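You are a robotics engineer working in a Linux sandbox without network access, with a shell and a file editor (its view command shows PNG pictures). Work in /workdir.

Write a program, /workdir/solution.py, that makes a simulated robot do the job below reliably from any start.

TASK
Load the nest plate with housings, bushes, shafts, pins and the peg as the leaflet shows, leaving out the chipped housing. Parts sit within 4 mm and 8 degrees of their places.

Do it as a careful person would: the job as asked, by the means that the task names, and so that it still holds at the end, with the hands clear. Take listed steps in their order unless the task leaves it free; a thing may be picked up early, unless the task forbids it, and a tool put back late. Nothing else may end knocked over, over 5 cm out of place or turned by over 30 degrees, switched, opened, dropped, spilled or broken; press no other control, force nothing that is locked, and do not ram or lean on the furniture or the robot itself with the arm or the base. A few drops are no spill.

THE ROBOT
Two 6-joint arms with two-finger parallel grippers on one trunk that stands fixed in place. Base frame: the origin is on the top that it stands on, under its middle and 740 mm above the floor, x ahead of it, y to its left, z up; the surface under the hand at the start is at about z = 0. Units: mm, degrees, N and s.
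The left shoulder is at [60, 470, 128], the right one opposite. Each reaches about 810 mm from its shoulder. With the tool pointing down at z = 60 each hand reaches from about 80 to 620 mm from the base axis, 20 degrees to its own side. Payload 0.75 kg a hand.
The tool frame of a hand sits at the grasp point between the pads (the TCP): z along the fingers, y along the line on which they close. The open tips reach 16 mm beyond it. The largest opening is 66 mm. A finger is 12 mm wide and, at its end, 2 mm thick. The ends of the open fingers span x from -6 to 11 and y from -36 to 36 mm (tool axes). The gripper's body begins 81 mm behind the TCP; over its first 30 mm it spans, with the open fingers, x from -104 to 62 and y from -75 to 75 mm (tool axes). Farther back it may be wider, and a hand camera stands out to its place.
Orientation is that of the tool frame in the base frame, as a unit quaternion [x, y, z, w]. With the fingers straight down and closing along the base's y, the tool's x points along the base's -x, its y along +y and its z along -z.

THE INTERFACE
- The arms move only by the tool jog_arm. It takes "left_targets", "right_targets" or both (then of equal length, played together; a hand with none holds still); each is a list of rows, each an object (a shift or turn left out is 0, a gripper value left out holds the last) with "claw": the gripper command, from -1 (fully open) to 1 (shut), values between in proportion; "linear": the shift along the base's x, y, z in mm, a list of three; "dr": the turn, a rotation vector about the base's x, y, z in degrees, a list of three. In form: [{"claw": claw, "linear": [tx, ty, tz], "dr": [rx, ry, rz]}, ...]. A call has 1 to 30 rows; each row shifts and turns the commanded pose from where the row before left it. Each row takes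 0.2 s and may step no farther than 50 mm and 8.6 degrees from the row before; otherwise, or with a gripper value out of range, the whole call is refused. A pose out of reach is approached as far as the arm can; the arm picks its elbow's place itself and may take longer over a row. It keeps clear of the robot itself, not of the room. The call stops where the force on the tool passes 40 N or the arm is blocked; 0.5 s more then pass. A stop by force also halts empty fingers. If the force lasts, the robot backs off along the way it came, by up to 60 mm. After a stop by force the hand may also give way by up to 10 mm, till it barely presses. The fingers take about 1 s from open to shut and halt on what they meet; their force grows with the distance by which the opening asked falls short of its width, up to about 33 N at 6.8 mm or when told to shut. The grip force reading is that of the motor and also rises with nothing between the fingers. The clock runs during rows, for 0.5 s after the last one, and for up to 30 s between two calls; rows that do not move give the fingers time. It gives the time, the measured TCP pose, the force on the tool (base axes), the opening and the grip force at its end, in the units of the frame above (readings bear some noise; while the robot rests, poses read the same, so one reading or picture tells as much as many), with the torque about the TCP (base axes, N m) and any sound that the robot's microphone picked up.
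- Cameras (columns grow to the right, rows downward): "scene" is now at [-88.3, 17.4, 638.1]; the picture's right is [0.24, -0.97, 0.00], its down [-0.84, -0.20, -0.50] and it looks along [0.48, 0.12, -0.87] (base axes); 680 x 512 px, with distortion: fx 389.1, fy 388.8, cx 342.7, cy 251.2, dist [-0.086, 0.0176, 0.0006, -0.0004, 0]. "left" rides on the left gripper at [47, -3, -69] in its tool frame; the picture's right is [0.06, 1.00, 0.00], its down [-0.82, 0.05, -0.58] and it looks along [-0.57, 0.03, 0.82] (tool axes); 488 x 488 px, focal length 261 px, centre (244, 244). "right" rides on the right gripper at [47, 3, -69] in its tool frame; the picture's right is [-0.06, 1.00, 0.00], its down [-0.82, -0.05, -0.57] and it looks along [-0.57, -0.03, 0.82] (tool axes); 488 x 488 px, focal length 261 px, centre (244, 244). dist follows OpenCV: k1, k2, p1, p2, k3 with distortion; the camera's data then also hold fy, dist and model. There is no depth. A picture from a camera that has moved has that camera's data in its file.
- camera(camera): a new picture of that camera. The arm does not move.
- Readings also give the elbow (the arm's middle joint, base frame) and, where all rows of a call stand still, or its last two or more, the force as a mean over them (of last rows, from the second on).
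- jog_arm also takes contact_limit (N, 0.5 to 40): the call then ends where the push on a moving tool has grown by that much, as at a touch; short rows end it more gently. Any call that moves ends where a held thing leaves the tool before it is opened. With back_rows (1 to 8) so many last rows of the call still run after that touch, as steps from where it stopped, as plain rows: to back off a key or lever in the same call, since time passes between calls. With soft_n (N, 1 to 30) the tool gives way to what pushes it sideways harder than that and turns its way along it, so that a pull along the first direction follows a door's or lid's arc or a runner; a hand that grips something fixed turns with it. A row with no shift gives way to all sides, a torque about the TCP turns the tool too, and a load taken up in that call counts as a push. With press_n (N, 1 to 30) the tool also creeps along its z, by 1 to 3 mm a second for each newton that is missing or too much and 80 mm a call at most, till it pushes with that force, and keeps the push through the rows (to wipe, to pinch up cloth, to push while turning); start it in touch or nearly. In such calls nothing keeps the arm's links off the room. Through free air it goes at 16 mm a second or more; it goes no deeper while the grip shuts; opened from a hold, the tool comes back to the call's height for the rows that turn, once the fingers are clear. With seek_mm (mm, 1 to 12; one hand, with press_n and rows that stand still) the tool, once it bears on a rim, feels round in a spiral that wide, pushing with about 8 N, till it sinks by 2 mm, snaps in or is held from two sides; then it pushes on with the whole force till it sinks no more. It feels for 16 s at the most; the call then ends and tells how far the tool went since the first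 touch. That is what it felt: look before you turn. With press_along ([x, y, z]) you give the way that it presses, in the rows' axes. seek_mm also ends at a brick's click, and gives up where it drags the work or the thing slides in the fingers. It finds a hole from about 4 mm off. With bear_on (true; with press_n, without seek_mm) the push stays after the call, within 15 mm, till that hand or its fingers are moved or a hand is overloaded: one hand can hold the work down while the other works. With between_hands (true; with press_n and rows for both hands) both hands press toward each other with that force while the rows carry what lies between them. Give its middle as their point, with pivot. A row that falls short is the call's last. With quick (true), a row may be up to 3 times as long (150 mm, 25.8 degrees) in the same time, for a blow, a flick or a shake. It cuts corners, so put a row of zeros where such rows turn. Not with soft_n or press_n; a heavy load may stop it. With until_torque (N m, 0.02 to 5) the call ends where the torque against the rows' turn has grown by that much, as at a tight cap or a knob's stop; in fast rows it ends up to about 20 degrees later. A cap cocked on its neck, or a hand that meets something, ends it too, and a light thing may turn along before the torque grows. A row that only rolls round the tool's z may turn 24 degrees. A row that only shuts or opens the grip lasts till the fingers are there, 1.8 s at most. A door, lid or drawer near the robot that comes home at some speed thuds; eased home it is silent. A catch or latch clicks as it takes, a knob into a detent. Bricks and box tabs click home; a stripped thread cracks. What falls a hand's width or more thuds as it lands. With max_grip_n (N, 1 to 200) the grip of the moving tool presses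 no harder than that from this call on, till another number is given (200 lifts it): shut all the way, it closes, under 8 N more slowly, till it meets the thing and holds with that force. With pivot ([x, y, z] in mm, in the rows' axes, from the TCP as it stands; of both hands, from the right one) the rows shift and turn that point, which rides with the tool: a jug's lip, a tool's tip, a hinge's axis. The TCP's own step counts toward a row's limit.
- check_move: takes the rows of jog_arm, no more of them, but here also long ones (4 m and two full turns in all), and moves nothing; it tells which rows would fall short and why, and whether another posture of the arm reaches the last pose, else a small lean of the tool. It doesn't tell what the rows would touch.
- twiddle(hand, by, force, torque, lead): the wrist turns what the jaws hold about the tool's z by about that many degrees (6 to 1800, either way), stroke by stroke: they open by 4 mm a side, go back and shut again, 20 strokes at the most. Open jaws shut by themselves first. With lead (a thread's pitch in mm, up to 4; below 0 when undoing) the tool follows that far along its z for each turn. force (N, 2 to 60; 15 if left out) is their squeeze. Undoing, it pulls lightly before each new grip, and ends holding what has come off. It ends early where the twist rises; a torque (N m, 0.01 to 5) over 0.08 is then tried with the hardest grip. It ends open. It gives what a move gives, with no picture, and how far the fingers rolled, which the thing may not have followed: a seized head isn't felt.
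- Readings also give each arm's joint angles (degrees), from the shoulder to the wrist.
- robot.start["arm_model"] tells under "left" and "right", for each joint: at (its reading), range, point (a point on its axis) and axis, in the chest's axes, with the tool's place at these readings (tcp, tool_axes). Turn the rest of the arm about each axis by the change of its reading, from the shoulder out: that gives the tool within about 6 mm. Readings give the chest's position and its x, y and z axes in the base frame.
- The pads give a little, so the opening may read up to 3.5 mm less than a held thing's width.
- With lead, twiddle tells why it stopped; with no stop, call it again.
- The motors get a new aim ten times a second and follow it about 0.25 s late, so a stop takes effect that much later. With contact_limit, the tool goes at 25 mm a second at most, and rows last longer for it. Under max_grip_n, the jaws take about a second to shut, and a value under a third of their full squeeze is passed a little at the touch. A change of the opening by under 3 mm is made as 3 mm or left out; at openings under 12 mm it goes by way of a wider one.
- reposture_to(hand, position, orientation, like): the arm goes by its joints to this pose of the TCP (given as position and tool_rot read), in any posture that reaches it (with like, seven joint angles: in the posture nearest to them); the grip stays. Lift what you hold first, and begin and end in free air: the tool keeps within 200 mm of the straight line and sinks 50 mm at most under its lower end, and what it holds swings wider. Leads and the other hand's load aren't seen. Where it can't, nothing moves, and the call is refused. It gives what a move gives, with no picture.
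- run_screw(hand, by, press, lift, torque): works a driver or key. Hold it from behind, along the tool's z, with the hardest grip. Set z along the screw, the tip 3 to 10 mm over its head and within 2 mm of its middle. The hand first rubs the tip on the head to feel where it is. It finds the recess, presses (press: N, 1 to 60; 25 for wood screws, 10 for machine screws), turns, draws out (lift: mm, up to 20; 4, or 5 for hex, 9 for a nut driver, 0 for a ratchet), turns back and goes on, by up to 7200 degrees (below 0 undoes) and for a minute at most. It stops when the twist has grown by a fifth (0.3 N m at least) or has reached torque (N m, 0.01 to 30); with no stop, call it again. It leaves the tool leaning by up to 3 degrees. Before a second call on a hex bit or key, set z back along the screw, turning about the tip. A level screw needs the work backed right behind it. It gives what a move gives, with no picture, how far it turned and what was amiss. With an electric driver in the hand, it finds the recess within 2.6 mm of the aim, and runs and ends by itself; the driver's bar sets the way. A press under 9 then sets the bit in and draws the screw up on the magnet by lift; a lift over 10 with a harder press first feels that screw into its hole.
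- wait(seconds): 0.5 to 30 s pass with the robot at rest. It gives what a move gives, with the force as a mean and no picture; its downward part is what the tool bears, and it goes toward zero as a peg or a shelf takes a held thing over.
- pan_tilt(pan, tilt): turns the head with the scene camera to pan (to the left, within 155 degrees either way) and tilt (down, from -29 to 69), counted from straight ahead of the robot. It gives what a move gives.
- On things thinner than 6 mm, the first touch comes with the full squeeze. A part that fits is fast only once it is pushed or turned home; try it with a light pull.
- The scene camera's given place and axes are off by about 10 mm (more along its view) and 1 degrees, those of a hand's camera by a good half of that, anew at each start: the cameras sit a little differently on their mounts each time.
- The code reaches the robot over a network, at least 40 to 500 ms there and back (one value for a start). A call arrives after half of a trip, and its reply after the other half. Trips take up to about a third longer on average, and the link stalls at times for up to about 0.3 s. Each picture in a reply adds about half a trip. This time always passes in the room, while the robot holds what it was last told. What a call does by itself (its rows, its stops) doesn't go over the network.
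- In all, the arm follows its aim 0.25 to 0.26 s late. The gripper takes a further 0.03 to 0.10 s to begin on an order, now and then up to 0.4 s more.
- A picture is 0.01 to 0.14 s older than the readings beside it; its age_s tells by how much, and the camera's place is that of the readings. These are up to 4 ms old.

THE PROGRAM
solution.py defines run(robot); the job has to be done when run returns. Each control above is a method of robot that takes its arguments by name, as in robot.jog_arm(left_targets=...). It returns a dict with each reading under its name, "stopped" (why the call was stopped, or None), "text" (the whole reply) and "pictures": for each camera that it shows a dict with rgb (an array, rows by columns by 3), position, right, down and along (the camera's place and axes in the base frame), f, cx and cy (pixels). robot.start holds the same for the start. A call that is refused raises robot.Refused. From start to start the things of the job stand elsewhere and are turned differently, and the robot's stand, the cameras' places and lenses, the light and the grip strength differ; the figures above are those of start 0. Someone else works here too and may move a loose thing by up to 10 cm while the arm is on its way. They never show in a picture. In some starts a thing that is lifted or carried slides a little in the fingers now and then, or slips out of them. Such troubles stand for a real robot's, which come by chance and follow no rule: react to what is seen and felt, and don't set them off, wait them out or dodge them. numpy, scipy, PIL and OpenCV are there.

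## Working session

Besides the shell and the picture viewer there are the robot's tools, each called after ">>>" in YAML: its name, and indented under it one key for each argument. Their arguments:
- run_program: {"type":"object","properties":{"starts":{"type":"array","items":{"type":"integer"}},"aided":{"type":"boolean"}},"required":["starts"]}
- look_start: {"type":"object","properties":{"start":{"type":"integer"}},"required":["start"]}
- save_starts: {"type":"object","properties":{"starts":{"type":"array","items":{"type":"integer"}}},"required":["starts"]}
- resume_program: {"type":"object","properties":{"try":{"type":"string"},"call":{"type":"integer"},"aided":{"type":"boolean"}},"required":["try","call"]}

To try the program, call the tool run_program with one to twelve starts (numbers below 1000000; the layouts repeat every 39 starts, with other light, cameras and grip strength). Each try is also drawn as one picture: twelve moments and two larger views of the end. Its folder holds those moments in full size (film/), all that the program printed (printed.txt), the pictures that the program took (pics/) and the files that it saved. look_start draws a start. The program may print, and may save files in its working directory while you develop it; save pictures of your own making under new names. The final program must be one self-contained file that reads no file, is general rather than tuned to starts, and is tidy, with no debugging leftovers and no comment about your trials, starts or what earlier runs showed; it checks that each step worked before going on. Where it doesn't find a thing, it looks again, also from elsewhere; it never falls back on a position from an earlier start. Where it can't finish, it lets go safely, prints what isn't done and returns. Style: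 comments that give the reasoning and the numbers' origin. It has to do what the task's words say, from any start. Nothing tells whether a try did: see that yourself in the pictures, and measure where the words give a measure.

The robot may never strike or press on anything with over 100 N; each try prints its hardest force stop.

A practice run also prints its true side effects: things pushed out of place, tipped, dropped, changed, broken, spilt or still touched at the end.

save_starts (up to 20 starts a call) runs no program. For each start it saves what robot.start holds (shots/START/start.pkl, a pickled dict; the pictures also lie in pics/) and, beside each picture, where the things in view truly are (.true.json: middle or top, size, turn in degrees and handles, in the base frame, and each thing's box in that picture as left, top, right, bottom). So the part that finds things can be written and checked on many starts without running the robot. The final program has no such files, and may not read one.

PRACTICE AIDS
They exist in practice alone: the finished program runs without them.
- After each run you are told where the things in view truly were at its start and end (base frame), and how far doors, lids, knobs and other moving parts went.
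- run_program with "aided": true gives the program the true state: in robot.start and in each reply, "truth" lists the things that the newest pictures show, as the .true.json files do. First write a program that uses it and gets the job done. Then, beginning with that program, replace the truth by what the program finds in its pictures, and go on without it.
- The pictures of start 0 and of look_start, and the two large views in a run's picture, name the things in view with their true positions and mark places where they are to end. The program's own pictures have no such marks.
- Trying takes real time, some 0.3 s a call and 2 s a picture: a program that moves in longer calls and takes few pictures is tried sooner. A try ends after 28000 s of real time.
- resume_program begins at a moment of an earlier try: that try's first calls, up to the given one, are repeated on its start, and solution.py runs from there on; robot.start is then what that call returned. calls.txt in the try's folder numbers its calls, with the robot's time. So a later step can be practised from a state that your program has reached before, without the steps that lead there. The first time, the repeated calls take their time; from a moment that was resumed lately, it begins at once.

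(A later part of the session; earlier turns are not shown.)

```bash
cd /workdir && cat src/10_geometry.py src/20_arm.py
```

```text
import collections
import copy
import itertools

import cv2
import numpy as np
from scipy.ndimage import binary_fill_holes, gaussian_filter, gaussian_filter1d, map_coordinates, maximum_filter
from scipy.optimize import least_squares, linear_sum_assignment
from scipy.spatial.transform import Rotation

# ---------------------------------------------------------------- poses
# A pose is a 4 x 4 matrix; lengths are in mm and angles in degrees.

UP = np.array([0.0, 0.0, 1.0])


def pose(position=(0, 0, 0), rotation=np.eye(3)):
    matrix = np.eye(4)
    matrix[:3, :3], matrix[:3, 3] = rotation, position
    return matrix


def about_y(angle):
    c, s = np.cos(np.radians(angle)), np.sin(np.radians(angle))
    return np.array([[c, 0, s], [0, 1, 0], [-s, 0, c]])


def about_z(angle):
    c, s = np.cos(np.radians(angle)), np.sin(np.radians(angle))
    return np.array([[c, -s, 0], [s, c, 0], [0, 0, 1]])


def turned(vector):
    return cv2.Rodrigues(np.radians(np.array(vector, float)))[0]


def turn_of(rotation):
    return Rotation.from_matrix(rotation).as_rotvec(degrees=True)


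def inverse(frame):
    return pose(-frame[:3, :3].T @ frame[:3, 3], frame[:3, :3].T)


def placed(frame, points):
    return np.asarray(points, float) @ frame[:3, :3].T + frame[:3, 3]


def nudged(frame, step):
    """The pose shifted by step[:3] and turned by step[3:], both in its own axes."""
    return frame @ pose(step[:3], turned(step[3:]))


def step_between(a, b):
    """The step that nudges pose a into pose b."""
    relative = inverse(a) @ b
    return np.r_[relative[:3, 3], turn_of(relative[:3, :3])]


def shifted(frame, shift):
    return pose(frame[:3, 3] + shift, frame[:3, :3])


def standing(x, y, z=0.0, yaw=0.0):
    return pose((x, y, z), about_z(yaw))


def bearing(vector):
    return np.degrees(np.arctan2(vector[1], vector[0]))


def yaw_of(frame):
    return bearing(frame[:3, 0])


def lean_of(frame):
    return np.degrees(np.arccos(np.clip(frame[2, 2], -1, 1)))


def wrapped(angle, period=360.0):
    return (angle + period / 2) % period - period / 2


def apart(a, b):
    """Distance of two poses as seen from above."""
    return np.linalg.norm(a[:2, 3] - b[:2, 3])


def grid(xs, ys, zs):
    return np.stack(np.meshgrid(xs, ys, zs, indexing="ij"), -1).reshape(-1, 3).astype(float)


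def hand_pose(position, heading, tilt=0.0):
    """Fingers down, the camera looking toward heading, the tips swung that way by tilt."""
    return pose(position, about_z(heading) @ about_y(180 - tilt))


def heading_of(hand):
    return bearing(hand[:3, 1]) - 90


# ---------------------------------------------------------------- arms

# Link lengths and joint ranges, as robot.start["arm_model"] gives them.
SHOULDERS = {"left": np.array([60.0, 470.0, 128.0]), "right": np.array([60.0, -470.0, 128.0])}
UPPER_ARM, FOREARM, HAND = np.array([59.5, 0.0, 300.0]), 300.0, 200.0
JOINT_LOW = np.array([-175, -104, 2, -175, -105, -175.0])
JOINT_HIGH = np.array([175, 70, 178, 175, 126, 175.0])
# The hand cameras' nominal poses in the tool frame.
MOUNTS = {"left": pose([47, -3, -67.85], turned([-28.07, -26.43, 83.65])),
          "right": pose([47, 3, -67.9], turned([-26.86, -28.51, 90.22]))}
OPEN = 66.0
# Measured: each joint rests this far beyond its command (sag), less what friction holds back (play),
# without load and for each 300 mm of the lever on which the hand's weight pulls.
SAG, SAG_BY_LEVER = np.array([0, -0.1, -0.05, 0, 0.0, 0]), np.array([0, 0.8, 0.6, 0.5, 0.5, 0])
PLAY, PLAY_BY_LEVER = np.array([0.33, 0.15, 0.15, 0.18, 0.18, 0.36]), np.array([0, 0.4, 0.35, 0.3, 0.3, 0])


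def forward(shoulder, joints):
    """Tool pose for the six joint angles."""
    frame = about_z(joints[0]) @ about_y(joints[1])
    elbow = shoulder + frame @ UPPER_ARM
    frame = frame @ about_y(joints[2])
    wrist = elbow + FOREARM * frame[:, 2]
    frame = frame @ about_z(joints[3]) @ about_y(joints[4]) @ about_z(joints[5])
    return pose(wrist + HAND * frame[:, 2], frame)


def backward(shoulder, tool):
    """Joint angles (elbow up) for a tool pose; beyond reach, those of the stretched arm."""
    wrist = tool[:3, 3] - HAND * tool[:3, 2] - shoulder
    upper, crank = np.linalg.norm(UPPER_ARM), np.arctan2(UPPER_ARM[0], UPPER_ARM[2])
    bend = np.arccos(np.clip((wrist @ wrist - upper ** 2 - FOREARM ** 2) / (2 * upper * FOREARM), -1, 1))
    lift = (np.arctan2(np.hypot(*wrist[:2]), wrist[2])
            - np.arctan2(FOREARM * np.sin(bend), upper + FOREARM * np.cos(bend)))
    arm = np.r_[bearing(wrist), np.degrees([lift - crank, bend + crank])]
    rest = (about_z(arm[0]) @ about_y(arm[1] + arm[2])).T @ tool[:3, :3]
    return np.r_[arm, bearing(rest[:, 2]), lean_of(rest), bearing([-rest[2, 0], rest[2, 1]])]


def levers(joints):
    """Horizontal lever of the hand's middle about each joint, in units of 300 mm."""
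    tool = forward(np.zeros(3), np.r_[0, joints[1:]])
    hand, elbow = tool[:3, 3] - HAND / 2 * tool[:3, 2], about_y(joints[1]) @ UPPER_ARM
    return np.array([0, hand[0], hand[0] - elbow[0], hand[1], HAND / 2 * tool[0, 2], 0]) / 300


def camera_pose(picture):
    axes = np.array([picture["right"], picture["down"], picture["along"]], float).T
    return pose(picture["position"], Rotation.from_matrix(axes).as_matrix())


def paced(poses, stride):
    """Thin out a dense list of poses to rows of at most stride mm, starting and ending gently."""
    steps = [step_between(a, b) for a, b in zip(poses, poses[1:])]
    # 6.5 degrees a row leave room below the robot's 8.6 for the friction to be made up.
    length = np.cumsum([0] + [max(np.linalg.norm(s[:3]) / stride, np.linalg.norm(s[3:]) / 6.5) for s in steps])
    count = int(length[-1]) + 3
    speed = np.minimum(1, (0.5 + np.minimum(np.arange(count), np.arange(count)[::-1])) / 2)
    marks = np.interp(np.cumsum(speed) / speed.sum() * length[-1], length, np.arange(len(poses)))
    whole = np.minimum(marks.astype(int), len(steps) - 1)
    return [nudged(poses[i], steps[i] * (mark - i)) for i, mark in zip(whole, marks)]


class Setback(Exception):
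    """Something went otherwise than planned; the job looks again and plans anew."""


class Arm:
    """An arm with its calibration, and with moves that make up for its soft, sticky joints.

    Poses are true poses; joint angles are as the motors read them.
    """

    def __init__(self, robot, side):
        self.robot, self.side, self.shoulder = robot, side, SHOULDERS[side]
        self.errors = np.zeros(12)  # of the six joint readings and of the camera's mount
        self.opening = OPEN
        self.note(robot.start)
        self.command, self.command_known = self.joints, False
        self.way = np.ones(6)  # the direction in which each joint moved last
        self.learned = np.zeros((2, 6))  # what the lag has differed from its model, for either direction

    def note(self, reading):
        """Take in a reading. Its joint angles are rounded to 0.1 degrees; its position sharpens them."""
        sign = -1 if self.side == "left" else 1
        joints = np.delete(reading[self.side + "_joint angles"], 2) * [sign, 1, 1, sign, 1, sign]
        here = forward(self.shoulder, joints)[:3, 3]
        slopes = np.array([forward(self.shoulder, joints + step)[:3, 3] - here for step in np.eye(6)])
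        miss = reading[self.side + "_position"] - here
        self.joints = joints + slopes @ np.linalg.solve(slopes.T @ slopes + 10 * np.eye(3), miss)
        self.width, self.stopped = reading[self.side + "_width"], reading.get("stopped")

    @property
    def tool(self):
        return forward(self.shoulder, self.joints + self.errors[:6])

    def joints_for(self, tool):
        return backward(self.shoulder, tool) - self.errors[:6]

    def camera_at(self, joints, errors):
        return nudged(forward(self.shoulder, joints + errors[:6]), errors[6:]) @ MOUNTS[self.side]

    def look(self):
        picture = self.robot.camera(camera=self.side)["pictures"][self.side]
        view = View(picture, self.camera_at(self.joints, self.errors))
        view.hide([placed(self.tool, body) for body in finger_bodies(self.width)])
        return view

    def lag(self, joints):
        lever = levers(joints)
        return (SAG + SAG_BY_LEVER * lever - self.way * (PLAY + PLAY_BY_LEVER * abs(lever))
                + self.learned[(self.way > 0).astype(int), range(6)])

    def reset_to(self, joints):
        """Rows count from the commanded pose, which a stop leaves unknown; this makes it known again."""
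        goal = forward(self.shoulder, joints)
        self.note(self.robot.reposture_to(hand=self.side, position=goal[:3, 3].tolist(),
                                          orientation=Rotation.from_matrix(goal[:3, :3]).as_quat().tolist()))
        self.command, self.command_known = joints, not self.stopped

    def play(self, rows):
        """Run rows; False if they fell short. A stop, by force or because a part fell, is a setback."""
        for first in range(0, len(rows), 30):
            part = [dict(row, claw=1 - 2 * self.opening / OPEN) for row in rows[first:first + 30]]
            reply = self.robot.jog_arm(**{self.side + "_targets": part})
            self.note(reply)
            if self.stopped or "out of reach" in reply["text"]:
                self.command, self.command_known = self.joints - self.lag(self.joints), False
                if self.stopped:
                    raise Setback(self.stopped.split(";")[0])
                return False
        return True

    def follow(self, poses, free=True):
        """Pass through the poses, one a row. A move that ends in free air teaches the joints' lag."""
        rows, last, aim = [], self.joints, forward(self.shoulder, self.command)
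        for joints in map(self.joints_for, poses):
            moving = abs(joints - last) > 0.05  # less than that is lost in the readings' rounding
            self.way = np.where(moving, np.sign(joints - last), self.way)
            self.command = np.where(moving, joints - self.lag(joints), self.command)
            last, before, aim = np.where(moving, joints, last), aim, forward(self.shoulder, self.command)
            shift, turn = aim[:3, 3] - before[:3, 3], turn_of(aim[:3, :3] @ before[:3, :3].T)
            count = 1 + int(max(np.linalg.norm(shift) / 49, np.linalg.norm(turn) / 8.5))
            rows += [{"linear": (shift / count).tolist(), "dr": (turn / count).tolist()}] * count
        moved = last != self.joints
        if not self.play(rows + [{}]):
            return False
        if free:
            surprise = self.joints - self.command - self.lag(last)
            self.learned[(self.way > 0).astype(int), range(6)] += 0.7 * moved * np.clip(surprise, -1, 1)
        return True

    def move(self, goal, stride=20.0, free=True):
        """A short straight move."""
        start = self.tool
        return self.follow(paced([start, goal], stride), free)

    def swung(self, point, spot):
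        """The present pose with the wrist turned just so far that a point of the tool is over a spot.

        The wrist joints have short levers, so their friction costs tenths of a millimetre,
        where that of the shoulder and elbow costs several.
        """
        wrist = placed(self.tool, [0, 0, -HAND])
        lever = placed(self.tool, point) - wrist
        shift = np.r_[(spot - placed(self.tool, point))[:2], 0]
        rotation = turned(np.degrees(np.cross(UP, shift) / lever[2]))
        return pose(wrist - rotation @ wrist, rotation) @ self.tool

    def set_fingers(self, opening):
        """A row that only moves the fingers lasts till they are there; the second lets the grip build up."""
        self.opening = opening
        self.play([{}, {}])
```

```bash
cd /workdir && cat src/30_view.py src/40_shapes.py
```

```text
# ---------------------------------------------------------------- pictures

# Hue, its tolerance (degrees) and least saturation of the coloured things, after white balance.
TINTS = {"green": (155, 28, 0.30), "blue": (234, 26, 0.28), "brass": (44, 13, 0.42), "orange": (18, 13, 0.48)}
# What changes across an edge, going outward: it gets lighter, the tint ends, or anything at all.
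LIGHTER, TINT_ENDS, ANY = range(3)


def ramp(value, low, high):
    return np.clip((value - low) / (high - low), 0, 1)


def sample(image, pixels):
    """Image values at an array of pixel positions."""
    flat = pixels.reshape(-1, 2).T[::-1]
    planes = [map_coordinates(plane, flat, order=1, mode="nearest") for plane in np.atleast_3d(image).transpose(2, 0, 1)]
    return np.stack(planes, -1).reshape(pixels.shape[:-1] + image.shape[2:])


class View:
    """A picture with the true pose of its camera and a mask of what is hidden in it."""

    def __init__(self, picture, frame):
        self.frame = frame
        self.focal = np.array([picture["f"], picture.get("fy", picture["f"])])
        self.centre = np.array([picture["cx"], picture["cy"]])
        self.distortion = np.array(picture.get("dist", np.zeros(5)), float)
        rgb = picture["rgb"].astype(np.float32)
        # The bench is grey, and lighter than plate and fingers: it sets colour and brightness.
        pixels = grid(np.arange(0, rgb.shape[1], 6), np.arange(0, rgb.shape[0], 6), [0])[:, :2].astype(int)
        near = (abs(self.on_level(pixels, 0)[:, :2] - [280, 0]) < [300, 560]).all(1)
        coarse = rgb[pixels[:, 1], pixels[:, 0]][near if near.mean() > 0.2 else slice(None)]
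        level = coarse.mean(1)
        grey = (level > np.percentile(level, 45)) & (np.ptp(coarse, axis=1) < 0.3 * level)
        self.rgb = rgb * np.float32(128 / np.median(coarse[grey] if grey.any() else coarse + 1, axis=0))
        self.hsv = cv2.cvtColor(cv2.GaussianBlur(self.rgb, (0, 0), 0.7) / 255, cv2.COLOR_RGB2HSV)
        self.hidden, self.tints = np.zeros(rgb.shape[:2], np.uint8), {}

    @property
    def eye(self):
        return self.frame[:3, 3]

    def project(self, points):
        local = (np.asarray(points, float) - self.eye) @ self.frame[:3, :3]
        flat = local[..., :2] / np.maximum(local[..., 2:], 1.0)
        if self.distortion.any():
            k1, k2, p1, p2, k3 = self.distortion
            x, y = flat[..., 0], flat[..., 1]
            r = np.minimum(x * x + y * y, 4.0)
            gain = 1 + r * (k1 + r * (k2 + r * k3))
            flat = np.stack([x * gain + 2 * p1 * x * y + p2 * (r + 2 * x * x),
                             y * gain + p1 * (r + 2 * y * y) + 2 * p2 * x * y], -1)
        return flat * self.focal + self.centre

    def on_level(self, pixels, height):
        """Where the pixels' rays meet a level plane; far off for rays that don't."""
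        flat = cv2.undistortPoints(((np.reshape(pixels, (-1, 1, 2)) - self.centre) / self.focal),
                                   np.eye(3), self.distortion)[:, 0]
        rays = np.c_[flat, np.ones(len(flat))] @ self.frame[:3, :3].T
        return self.eye + rays * ((height - self.eye[2]) / np.minimum(rays[:, 2:], -1e-3))

    def shows(self, pixels):
        size = np.array(self.hidden.shape[::-1])
        index = np.clip(pixels, 0, size - 1).round().astype(int)
        inside = ((pixels > 3) & (pixels < size - 4)).all(-1)
        return inside & (self.hidden[index[..., 1], index[..., 0]] == 0)

    def hide(self, bodies, margin=2):
        """Mask convex bodies, each given by points in the base frame."""
        for points in bodies:
            points = points[(points - self.eye) @ self.frame[:3, 2] > 4]
            if len(points) > 2:
                hull = cv2.convexHull(self.project(points).round().astype(np.int32))
                cv2.fillConvexPoly(self.hidden, hull, 1)
                cv2.polylines(self.hidden, [hull], True, 1, 2 * margin + 1)

    def without(self, bodies, margin=2):
        """A copy of this view in which those bodies are masked as well."""
        view = copy.copy(self)
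        view.hidden = self.hidden.copy()
        view.hide(bodies, margin)
        return view

    def tint(self, name):
        """How surely each pixel has that colour, from 0 to 1."""
        if name not in self.tints:
            hue, saturation, value = self.hsv.transpose(2, 0, 1)
            if name == "dark":
                share = ramp(value, 0.27, 0.21) * (1 - self.tint("blue")) * (1 - self.tint("green"))
            elif name == "steel":
                share = ramp(value, 0.29, 0.37) * ramp(saturation, 0.45, 0.3)
            else:
                middle, tolerance, least = TINTS[name]
                share = (ramp(abs(wrapped(hue - middle)), tolerance + 3, tolerance - 3)
                         * ramp(saturation, least - 0.08, least + 0.08) * ramp(value, 0.05, 0.09))
            self.tints[name] = share.astype(np.float32)
        return self.tints[name]

    def edges_near(self, pixels, normals, kinds, reach, tint):
        """Offset along its normal and strength of the best edge within reach of each pixel."""
        steps = np.arange(-reach - 2.5, reach + 2.6, 0.5)
        line = pixels[:, None] + normals[:, None] * steps[:, None]
        slope = 2 * gaussian_filter1d(sample(self.rgb, line), 1.3, axis=1, order=1, mode="nearest")
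        response = np.sqrt((slope ** 2).mean(2))
        response[kinds == LIGHTER] = slope[kinds == LIGHTER].mean(2)
        peak = (response >= np.roll(response, 1, 1)) & (response > np.roll(response, -1, 1))
        worth = response * peak * (abs(steps) <= reach)
        if tint:
            share = sample(self.tint(tint), line)
            ends = np.clip(np.roll(share, 4, 1) - np.roll(share, -5, 1), 0, 1)
            worth = np.where((kinds == TINT_ENDS)[:, None], worth * ends, worth)
        # The root keeps a strong edge at the end of the reach from outbidding a fair one close by.
        best = (np.sqrt(np.maximum(worth, 0)) * np.exp(-0.5 * (steps / reach) ** 2)).argmax(1).clip(1, len(steps) - 2)
        rows = np.arange(len(best))
        a, b, c = (response[rows, best + k] for k in (-1, 0, 1))
        return steps[best] + 0.25 * np.clip((a - c) / np.minimum(a - 2 * b + c, -1e-6), -2, 2), worth[rows, best]


def best_match(view, pattern, guess, ranges):
    """The pose on the bench, within ranges (x, y, yaw) of a guess, where a light and dark pattern fits best.

    Returns it with its correlation. A coarse search is followed by one four times as fine.
    """
    points, light = pattern
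    brightness, best = cv2.GaussianBlur(np.minimum(view.rgb.mean(2), 220), (0, 0), 1.5), (guess, -1.0)
    for ranges, steps in ((ranges, (16, 16, 8)), ((16, 16, 8), (4, 4, 2))):
        xs, ys, yaws = (np.arange(-reach, reach + 1, step) for reach, step in zip(ranges, steps))
        middles = grid(xs, ys, [0]) + best[0][:3, 3] * [1, 1, 0]
        for yaw in yaws + yaw_of(best[0]):
            pixels = view.project(middles[:, None] + points @ about_z(yaw).T)
            seen = view.shows(pixels)
            columns, rows = (pixels * seen[..., None]).round().astype(int).transpose(2, 0, 1)
            count = seen.sum(1, keepdims=True) + 1e-9
            a, b = ((value - (value * seen).sum(1, keepdims=True) / count) * seen
                    for value in (brightness[rows, columns], light))
            scores = (a * b).sum(1) / np.sqrt((a * a).sum(1) * (b * b).sum(1) + 1e-9) * ramp(seen.mean(1), 0.2, 0.6)
            if scores.max() > best[1]:
                best = standing(*middles[scores.argmax()], yaw), scores.max()
    return best


def normals_of(view, frame, points, tangents):
    """Picture normals of a contour; they point outward if it runs anticlockwise seen from above."""
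    along = view.project(placed(frame, points + 0.3 * tangents)) - view.project(placed(frame, points))
    return along[:, ::-1] * [-1, 1] / (np.linalg.norm(along, axis=1, keepdims=True) + 1e-9)


Fit = collections.namedtuple("Fit", "frame support count")


def fit(views, shape, guess, spread, reaches=(7, 4, 2.5, 2), pivot=pose()):
    """Pull a shape's edges onto those of one or more pictures.

    spread tells how far the guess may be off along and about the axes of pivot, a pose in the
    shape's frame. support is the share of the count visible edge points that found an edge.
    """
    # Blur and glare make a part look a little stouter or slimmer. That is fitted too, lest it be taken for depth.
    prior, step = np.diag(1 / np.square(np.r_[spread, shape.swell])), np.zeros(7)

    def frame_at(change):
        return nudged(guess @ pivot, change[:6]) @ inverse(pivot)

    def matched(view, reach):
        """For each edge point: its distance from the picture's edge, that edge's strength, and seven slopes."""
        def pixels_at(change):
            return view.project(placed(frame_at(change), points * (1 + change[6] / 100 * (1 - UP))))

        points, normals, kinds = shape.edges(view, frame_at(step))
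        pixels = pixels_at(step)
        offsets, strength = view.edges_near(pixels, normals, kinds, reach, shape.tint)
        slopes = [((pixels_at(step + 0.01 * axis) - pixels) * normals).sum(1) / 0.01 for axis in np.eye(7)]
        seen = view.shows(pixels) & view.shows(pixels + 2 * normals) & view.shows(pixels - 2 * normals)
        return np.stack([-offsets, strength, *slopes], 1)[seen]

    for reach in reaches:
        table = np.vstack([matched(view, reach) for view in views])
        if len(table) < 8:
            return Fit(guess, 0.0, 0)
        miss, strength, slopes = table[:, 0], table[:, 1], table[:, 2:]
        # Neighbouring points err alike, so a long outline counts as 60 points of 0.5 pixels' scatter.
        trust = ramp(strength, 1.0, 5.0) * 4 * min(1.0, 60 * len(views) / len(table))
        for scale in np.array([0.7, 0.5, 0.35, 0.25, 0.25]) * reach:
            weighted = slopes.T * trust / (1 + (miss / scale) ** 2) ** 2
            change = -np.linalg.solve(weighted @ slopes + prior, weighted @ miss + prior @ step)
            step, miss = step + change, miss + slopes @ change
    return Fit(frame_at(step), float(np.mean((abs(miss) < 1.1) & (strength > 2))), len(table))


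def best_fit(views, shape, guesses, *settings):
    return max((fit(views, shape, guess, *settings) for guess in guesses), key=lambda found: found.support)


# ---------------------------------------------------------------- shapes
# All sizes were measured in calibrated close-ups. A part's origin is the middle of its foot.


def circle(radius, height, count=40):
    angles = np.linspace(0, 2 * np.pi, count, endpoint=False)
    return np.c_[radius * np.cos(angles), radius * np.sin(angles), np.full(count, height)]


def barrel(radius, low, high, bevel_low=0.0, bevel_high=0.0):
    return np.vstack([circle(radius - bevel_low, low), circle(radius, low + bevel_low),
                      circle(radius, high - bevel_high), circle(radius - bevel_high, high)])


def slab(length, width, high, corner):
    ring = circle(corner, 0.0, 24) @ about_z(7.5).T
    ring[:, :2] += np.sign(ring[:, :2]) * [length / 2 - corner, width / 2 - corner]
    return np.vstack([ring, ring + high * UP])


def finger_bodies(opening):
    """The two fingers as convex bodies in the tool frame: wedges from the tips back to their rail."""
    wedge = np.array([[-1, 0, 15.5], [9.6, 0, 15.5], [-1, 2, 15.5], [9.6, 2, 15.5], [25, 0, -25], [19, 22, -30],
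                      [-14, 0, -40], [-14, 22, -40], [25, 0, -45], [25, 40, -45],
                      [-20, 0, -75], [-20, 45, -75], [25, 0, -75], [25, 45, -75]])
    return [(wedge + [0, opening / 2, 0]) * [1, sign, 1] for sign in (1, -1)]


def within_hull(hull, pixels, margin):
    sides = np.roll(hull, -1, 0) - hull
    outward = sides[:, ::-1] * [1, -1] / (np.linalg.norm(sides, axis=1, keepdims=True) + 1e-9)
    return (((pixels[:, None] - hull) * outward).sum(2) < margin).all(1)


class Shape:
    """A part as convex bodies, whose joint outline is its silhouette, and rims seen on its ends."""

    swell = 2.5  # per cent

    def __init__(self, tint, bodies, rims):
        self.tint, self.bodies, self.rims = tint, bodies, rims

    def bodies_at(self, frame):
        return [placed(frame, body) for body in self.bodies]

    def above(self, height):
        """What shows of the part when it stands in a hole up to that height."""
        return Shape(self.tint, [np.maximum(body, [-np.inf, -np.inf, height]) for body in self.bodies], self.rims)

    def edges(self, view, frame):
        outlines = []
        for body in self.bodies:
            pixels = view.project(placed(frame, body))
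            order = cv2.convexHull(pixels.astype(np.float32), returnPoints=False)[:, 0]
            outlines.append((body[order], pixels[order]))
        pieces = []
        for corners, hull in outlines:
            sides = np.roll(hull, -1, 0) - hull
            lengths = np.linalg.norm(sides, axis=1) + 1e-9
            ends = np.cumsum(lengths)
            marks = np.linspace(0, ends[-1], int(np.clip(ends[-1] / 3, 16, 110)), endpoint=False)
            side = np.searchsorted(ends, marks, "right")
            share = 1 - (ends[side] - marks) / lengths[side]
            points = corners[side] + (np.roll(corners, -1, 0) - corners)[side] * share[:, None]
            pixels = view.project(placed(frame, points))
            free = np.ones(len(points), bool)
            for _, other in outlines:
                if other is not hull:
                    free &= ~within_hull(other, pixels, 0.3)
            normals = sides[side, ::-1] * [1, -1] / lengths[side, None]
            pieces.append((points[free], normals[free], np.full(free.sum(), TINT_ENDS if self.tint else ANY)))
        eye = placed(inverse(frame), view.eye)
        low, high = self.bodies[0][:, 2].min(), self.bodies[-1][:, 2].max()
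        for radius, height in self.rims:
            if eye[2] > high + 8 if height > (low + high) / 2 else eye[2] < low - 8:
                points = circle(radius, height, int(np.clip(2 * radius * view.focal[0] / np.linalg.norm(eye), 10, 40)))
                pieces.append((points, normals_of(view, frame, points, np.cross(UP, points) / radius),
                               np.full(len(points), ANY)))
        return [np.concatenate(column) for column in zip(*pieces)]


class Fingertips:
    """The outline of the two open fingers' ends, in the tool frame."""

    tint, swell = None, 0.01

    def edges(self, view, frame):
        line = np.array([[-2.7, 0, 5], [-0.9, 0, 15.4], [9.6, 0, 15.4], [12.6, 8, 0]]) + [0, OPEN / 2, 0]
        sides = [(a, b) for path in (line[::-1], line * [1, -1, 1]) for a, b in zip(path, path[1:])]
        points = np.vstack([np.linspace(a, b, 12)[1:-1] for a, b in sides])
        tangents = np.repeat([(b - a) / np.linalg.norm(b - a) for a, b in sides], 10, axis=0)
        return points, normals_of(view, frame, points, tangents), np.full(len(points), LIGHTER)


class Socket:
    """The light rim of the READY socket; its origin is in the middle of the mouth."""

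    tint, swell = None, 2.5

    def edges(self, view, frame):
        points = np.vstack([circle(12.45, 0.0), circle(7.4, -0.4)])
        tangents = np.cross(UP, points) / np.repeat([-12.45, 7.4], 40)[:, None]
        return points, normals_of(view, frame, points, tangents), np.full(len(points), LIGHTER)


class Plate:
    """The nest plate. Its origin is on its top, amid the pockets; x points to row A, y to column 1."""

    tint, swell = None, 0.01
    TOP, DEPTH = 16.0, 1.8
    POCKET = np.array([50.9, 60.9])
    NESTS = {row + column: np.array([x, y, 0.0]) for row, x in (("A", 43.15), ("B", -43.15))
             for column, y in (("1", 85.4), ("2", 0.0), ("3", -85.4))}
    SOCKET = np.array([42.8, -159.2, 16.0])
    CORNERS = np.array([[89.7, 138.0, 0], [-89.7, 138.0, 0], [-89.7, -191.5, 0], [89.7, -191.5, 0]])

    def __init__(self, empty=tuple(NESTS)):
        self.empty = empty

    def edges(self, view, frame):
        eye = placed(inverse(frame), view.eye)
        points, tangents = [], []
        for name in self.empty:
            corners = self.NESTS[name] + np.c_[self.POCKET / 2 * [[1, 1], [1, -1], [-1, -1], [-1, 1]], np.zeros(4)]
            for a, b in zip(corners, np.roll(corners, -1, 0)):
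                # Where the eye sees a pocket's wall, the light floor begins at the wall's foot.
                sunk = self.DEPTH * (np.cross(b - a, UP) @ (eye - a) > 0)
                points += list(np.linspace(a, b, 10)[1:-1] - sunk * UP)
                tangents += [b - a] * 8
        for a, b in zip(self.CORNERS, np.roll(self.CORNERS, -1, 0)):
            # The near sides show a striped flank; only the far ones stand clean against the bench.
            if np.cross(b - a, UP) @ (eye - a) < 0:
                points += list(np.linspace(a, b, 24)[2:-2])
                tangents += [b - a] * 20
        points, tangents = np.reshape(points, (-1, 3)), np.reshape(tangents, (-1, 3))
        tangents = tangents / np.linalg.norm(tangents, axis=1, keepdims=True)
        return points, normals_of(view, frame, points, tangents), np.full(len(points), LIGHTER)

    @classmethod
    def pattern(cls):
        """Points of the top and whether they are light: the pockets' floors are, the rest is dark."""
        points = grid(np.arange(-84, 85, 12), np.arange(-182, 134, 13), [0])
        light = [(abs(points - middle)[:, :2] < cls.POCKET / 2).all(1) for middle in cls.NESTS.values()]
        return points + cls.TOP * UP, np.any(light, axis=0)


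# The leaflet is an A3 sheet that leans back until its top is 265 mm high; x runs up the sheet.
LEAFLET, LEAFLET_LEAN = np.array([297.0, 420.0]), pose(rotation=about_y(-63.2))


def leaflet_pattern():
    """Points and whether they are light: the gutters between the 3 x 3 figures are, these and the surround not."""
    points = grid(np.arange(-21, 320, 11), np.arange(-231, 232, 11), [0])
    up, across = points[:, 0], points[:, 1]
    beyond = np.maximum(abs(up - LEAFLET[0] / 2) - LEAFLET[0] / 2, abs(across) - LEAFLET[1] / 2)
    from_figure = np.maximum(abs(wrapped(across, 135)) / 55, abs(wrapped(up - 46, 87)) / 34)
    light = (beyond < -3) & (up < 270) & (from_figure > 1)
    sure = light | (beyond > 5) | ((up < 270) & (from_figure < 0.5))
    return placed(LEAFLET_LEAN, points[sure]), light[sure]


# grip: the height on the part where the pads take it. width: what lies between them there.
# period: the turn after which the part looks the same, or 0 if it is round. count: how many there are.
Kind = collections.namedtuple("Kind", "name tint shape height grip width period count")
FLANGE = slab(57.8, 47.8, 4.7, 8)
GREEN = Kind("green housing", "green", Shape("green", [FLANGE, barrel(20.3, 4.7, 20, 0, 1)], [(13.2, 18.6), (12.9, 0)]),
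             20, 16, 40.6, 180, 4)
BLUE = Kind("blue housing", "blue", Shape("blue", [FLANGE, barrel(18.3, 4.7, 23, 0, 1.3)], [(13.5, 21), (13.5, 0)]),
            23, 17, 36.6, 180, 3)
BUSH = Kind("bush", "brass", Shape("brass", [barrel(12.4, 0, 14.4, 0.7), barrel(17, 14.4, 22, 0, 0.55)], [(9, 21.3), (8.6, 0)]),
            22, 19, 34, 0, 3)
# Near the plate a bush's flank mirrors other colours; only its top still looks like itself.
BUSH_TOP = Shape(None, [barrel(17, 21.4, 22, 0, 0.55)], [])
SHAFT = Kind("shaft", "dark", Shape(None, [barrel(8, 0, 66, 1.2, 1.2)], []), 66, 39, 16, 0, 3)
PIN = Kind("pin", None, Shape(None, [barrel(12.5, 0, 57, 0.8, 1.5)], [(11.3, 56.8), (11.3, 0.2)]), 57, 34, 25, 0, 3)
PEG = Kind("peg", "orange", Shape("orange", [barrel(6.7, 0, 14.7, 0.9), barrel(10.9, 14.7, 34, 1.5, 1.5)], []),
           34, 25, 21.8, 0, 1)
REVERSIBLE = (SHAFT, PIN)  # both ends are alike
# The shafts' rack and the peg's stand only have to be kept clear of. The rack is as yellow as brass.
RACK = Kind("rack", "brass", Shape("brass", [slab(170, 100, 20, 1)], []), 20, 0, 100, 180, 1)
RACK_HOLES = grid([-56, 0, 56], [-25, 25], [0])
STAND = Kind("stand", "dark", Shape(None, [slab(50, 40, 14, 1)], []), 14, 0, 40, 180, 1)
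```

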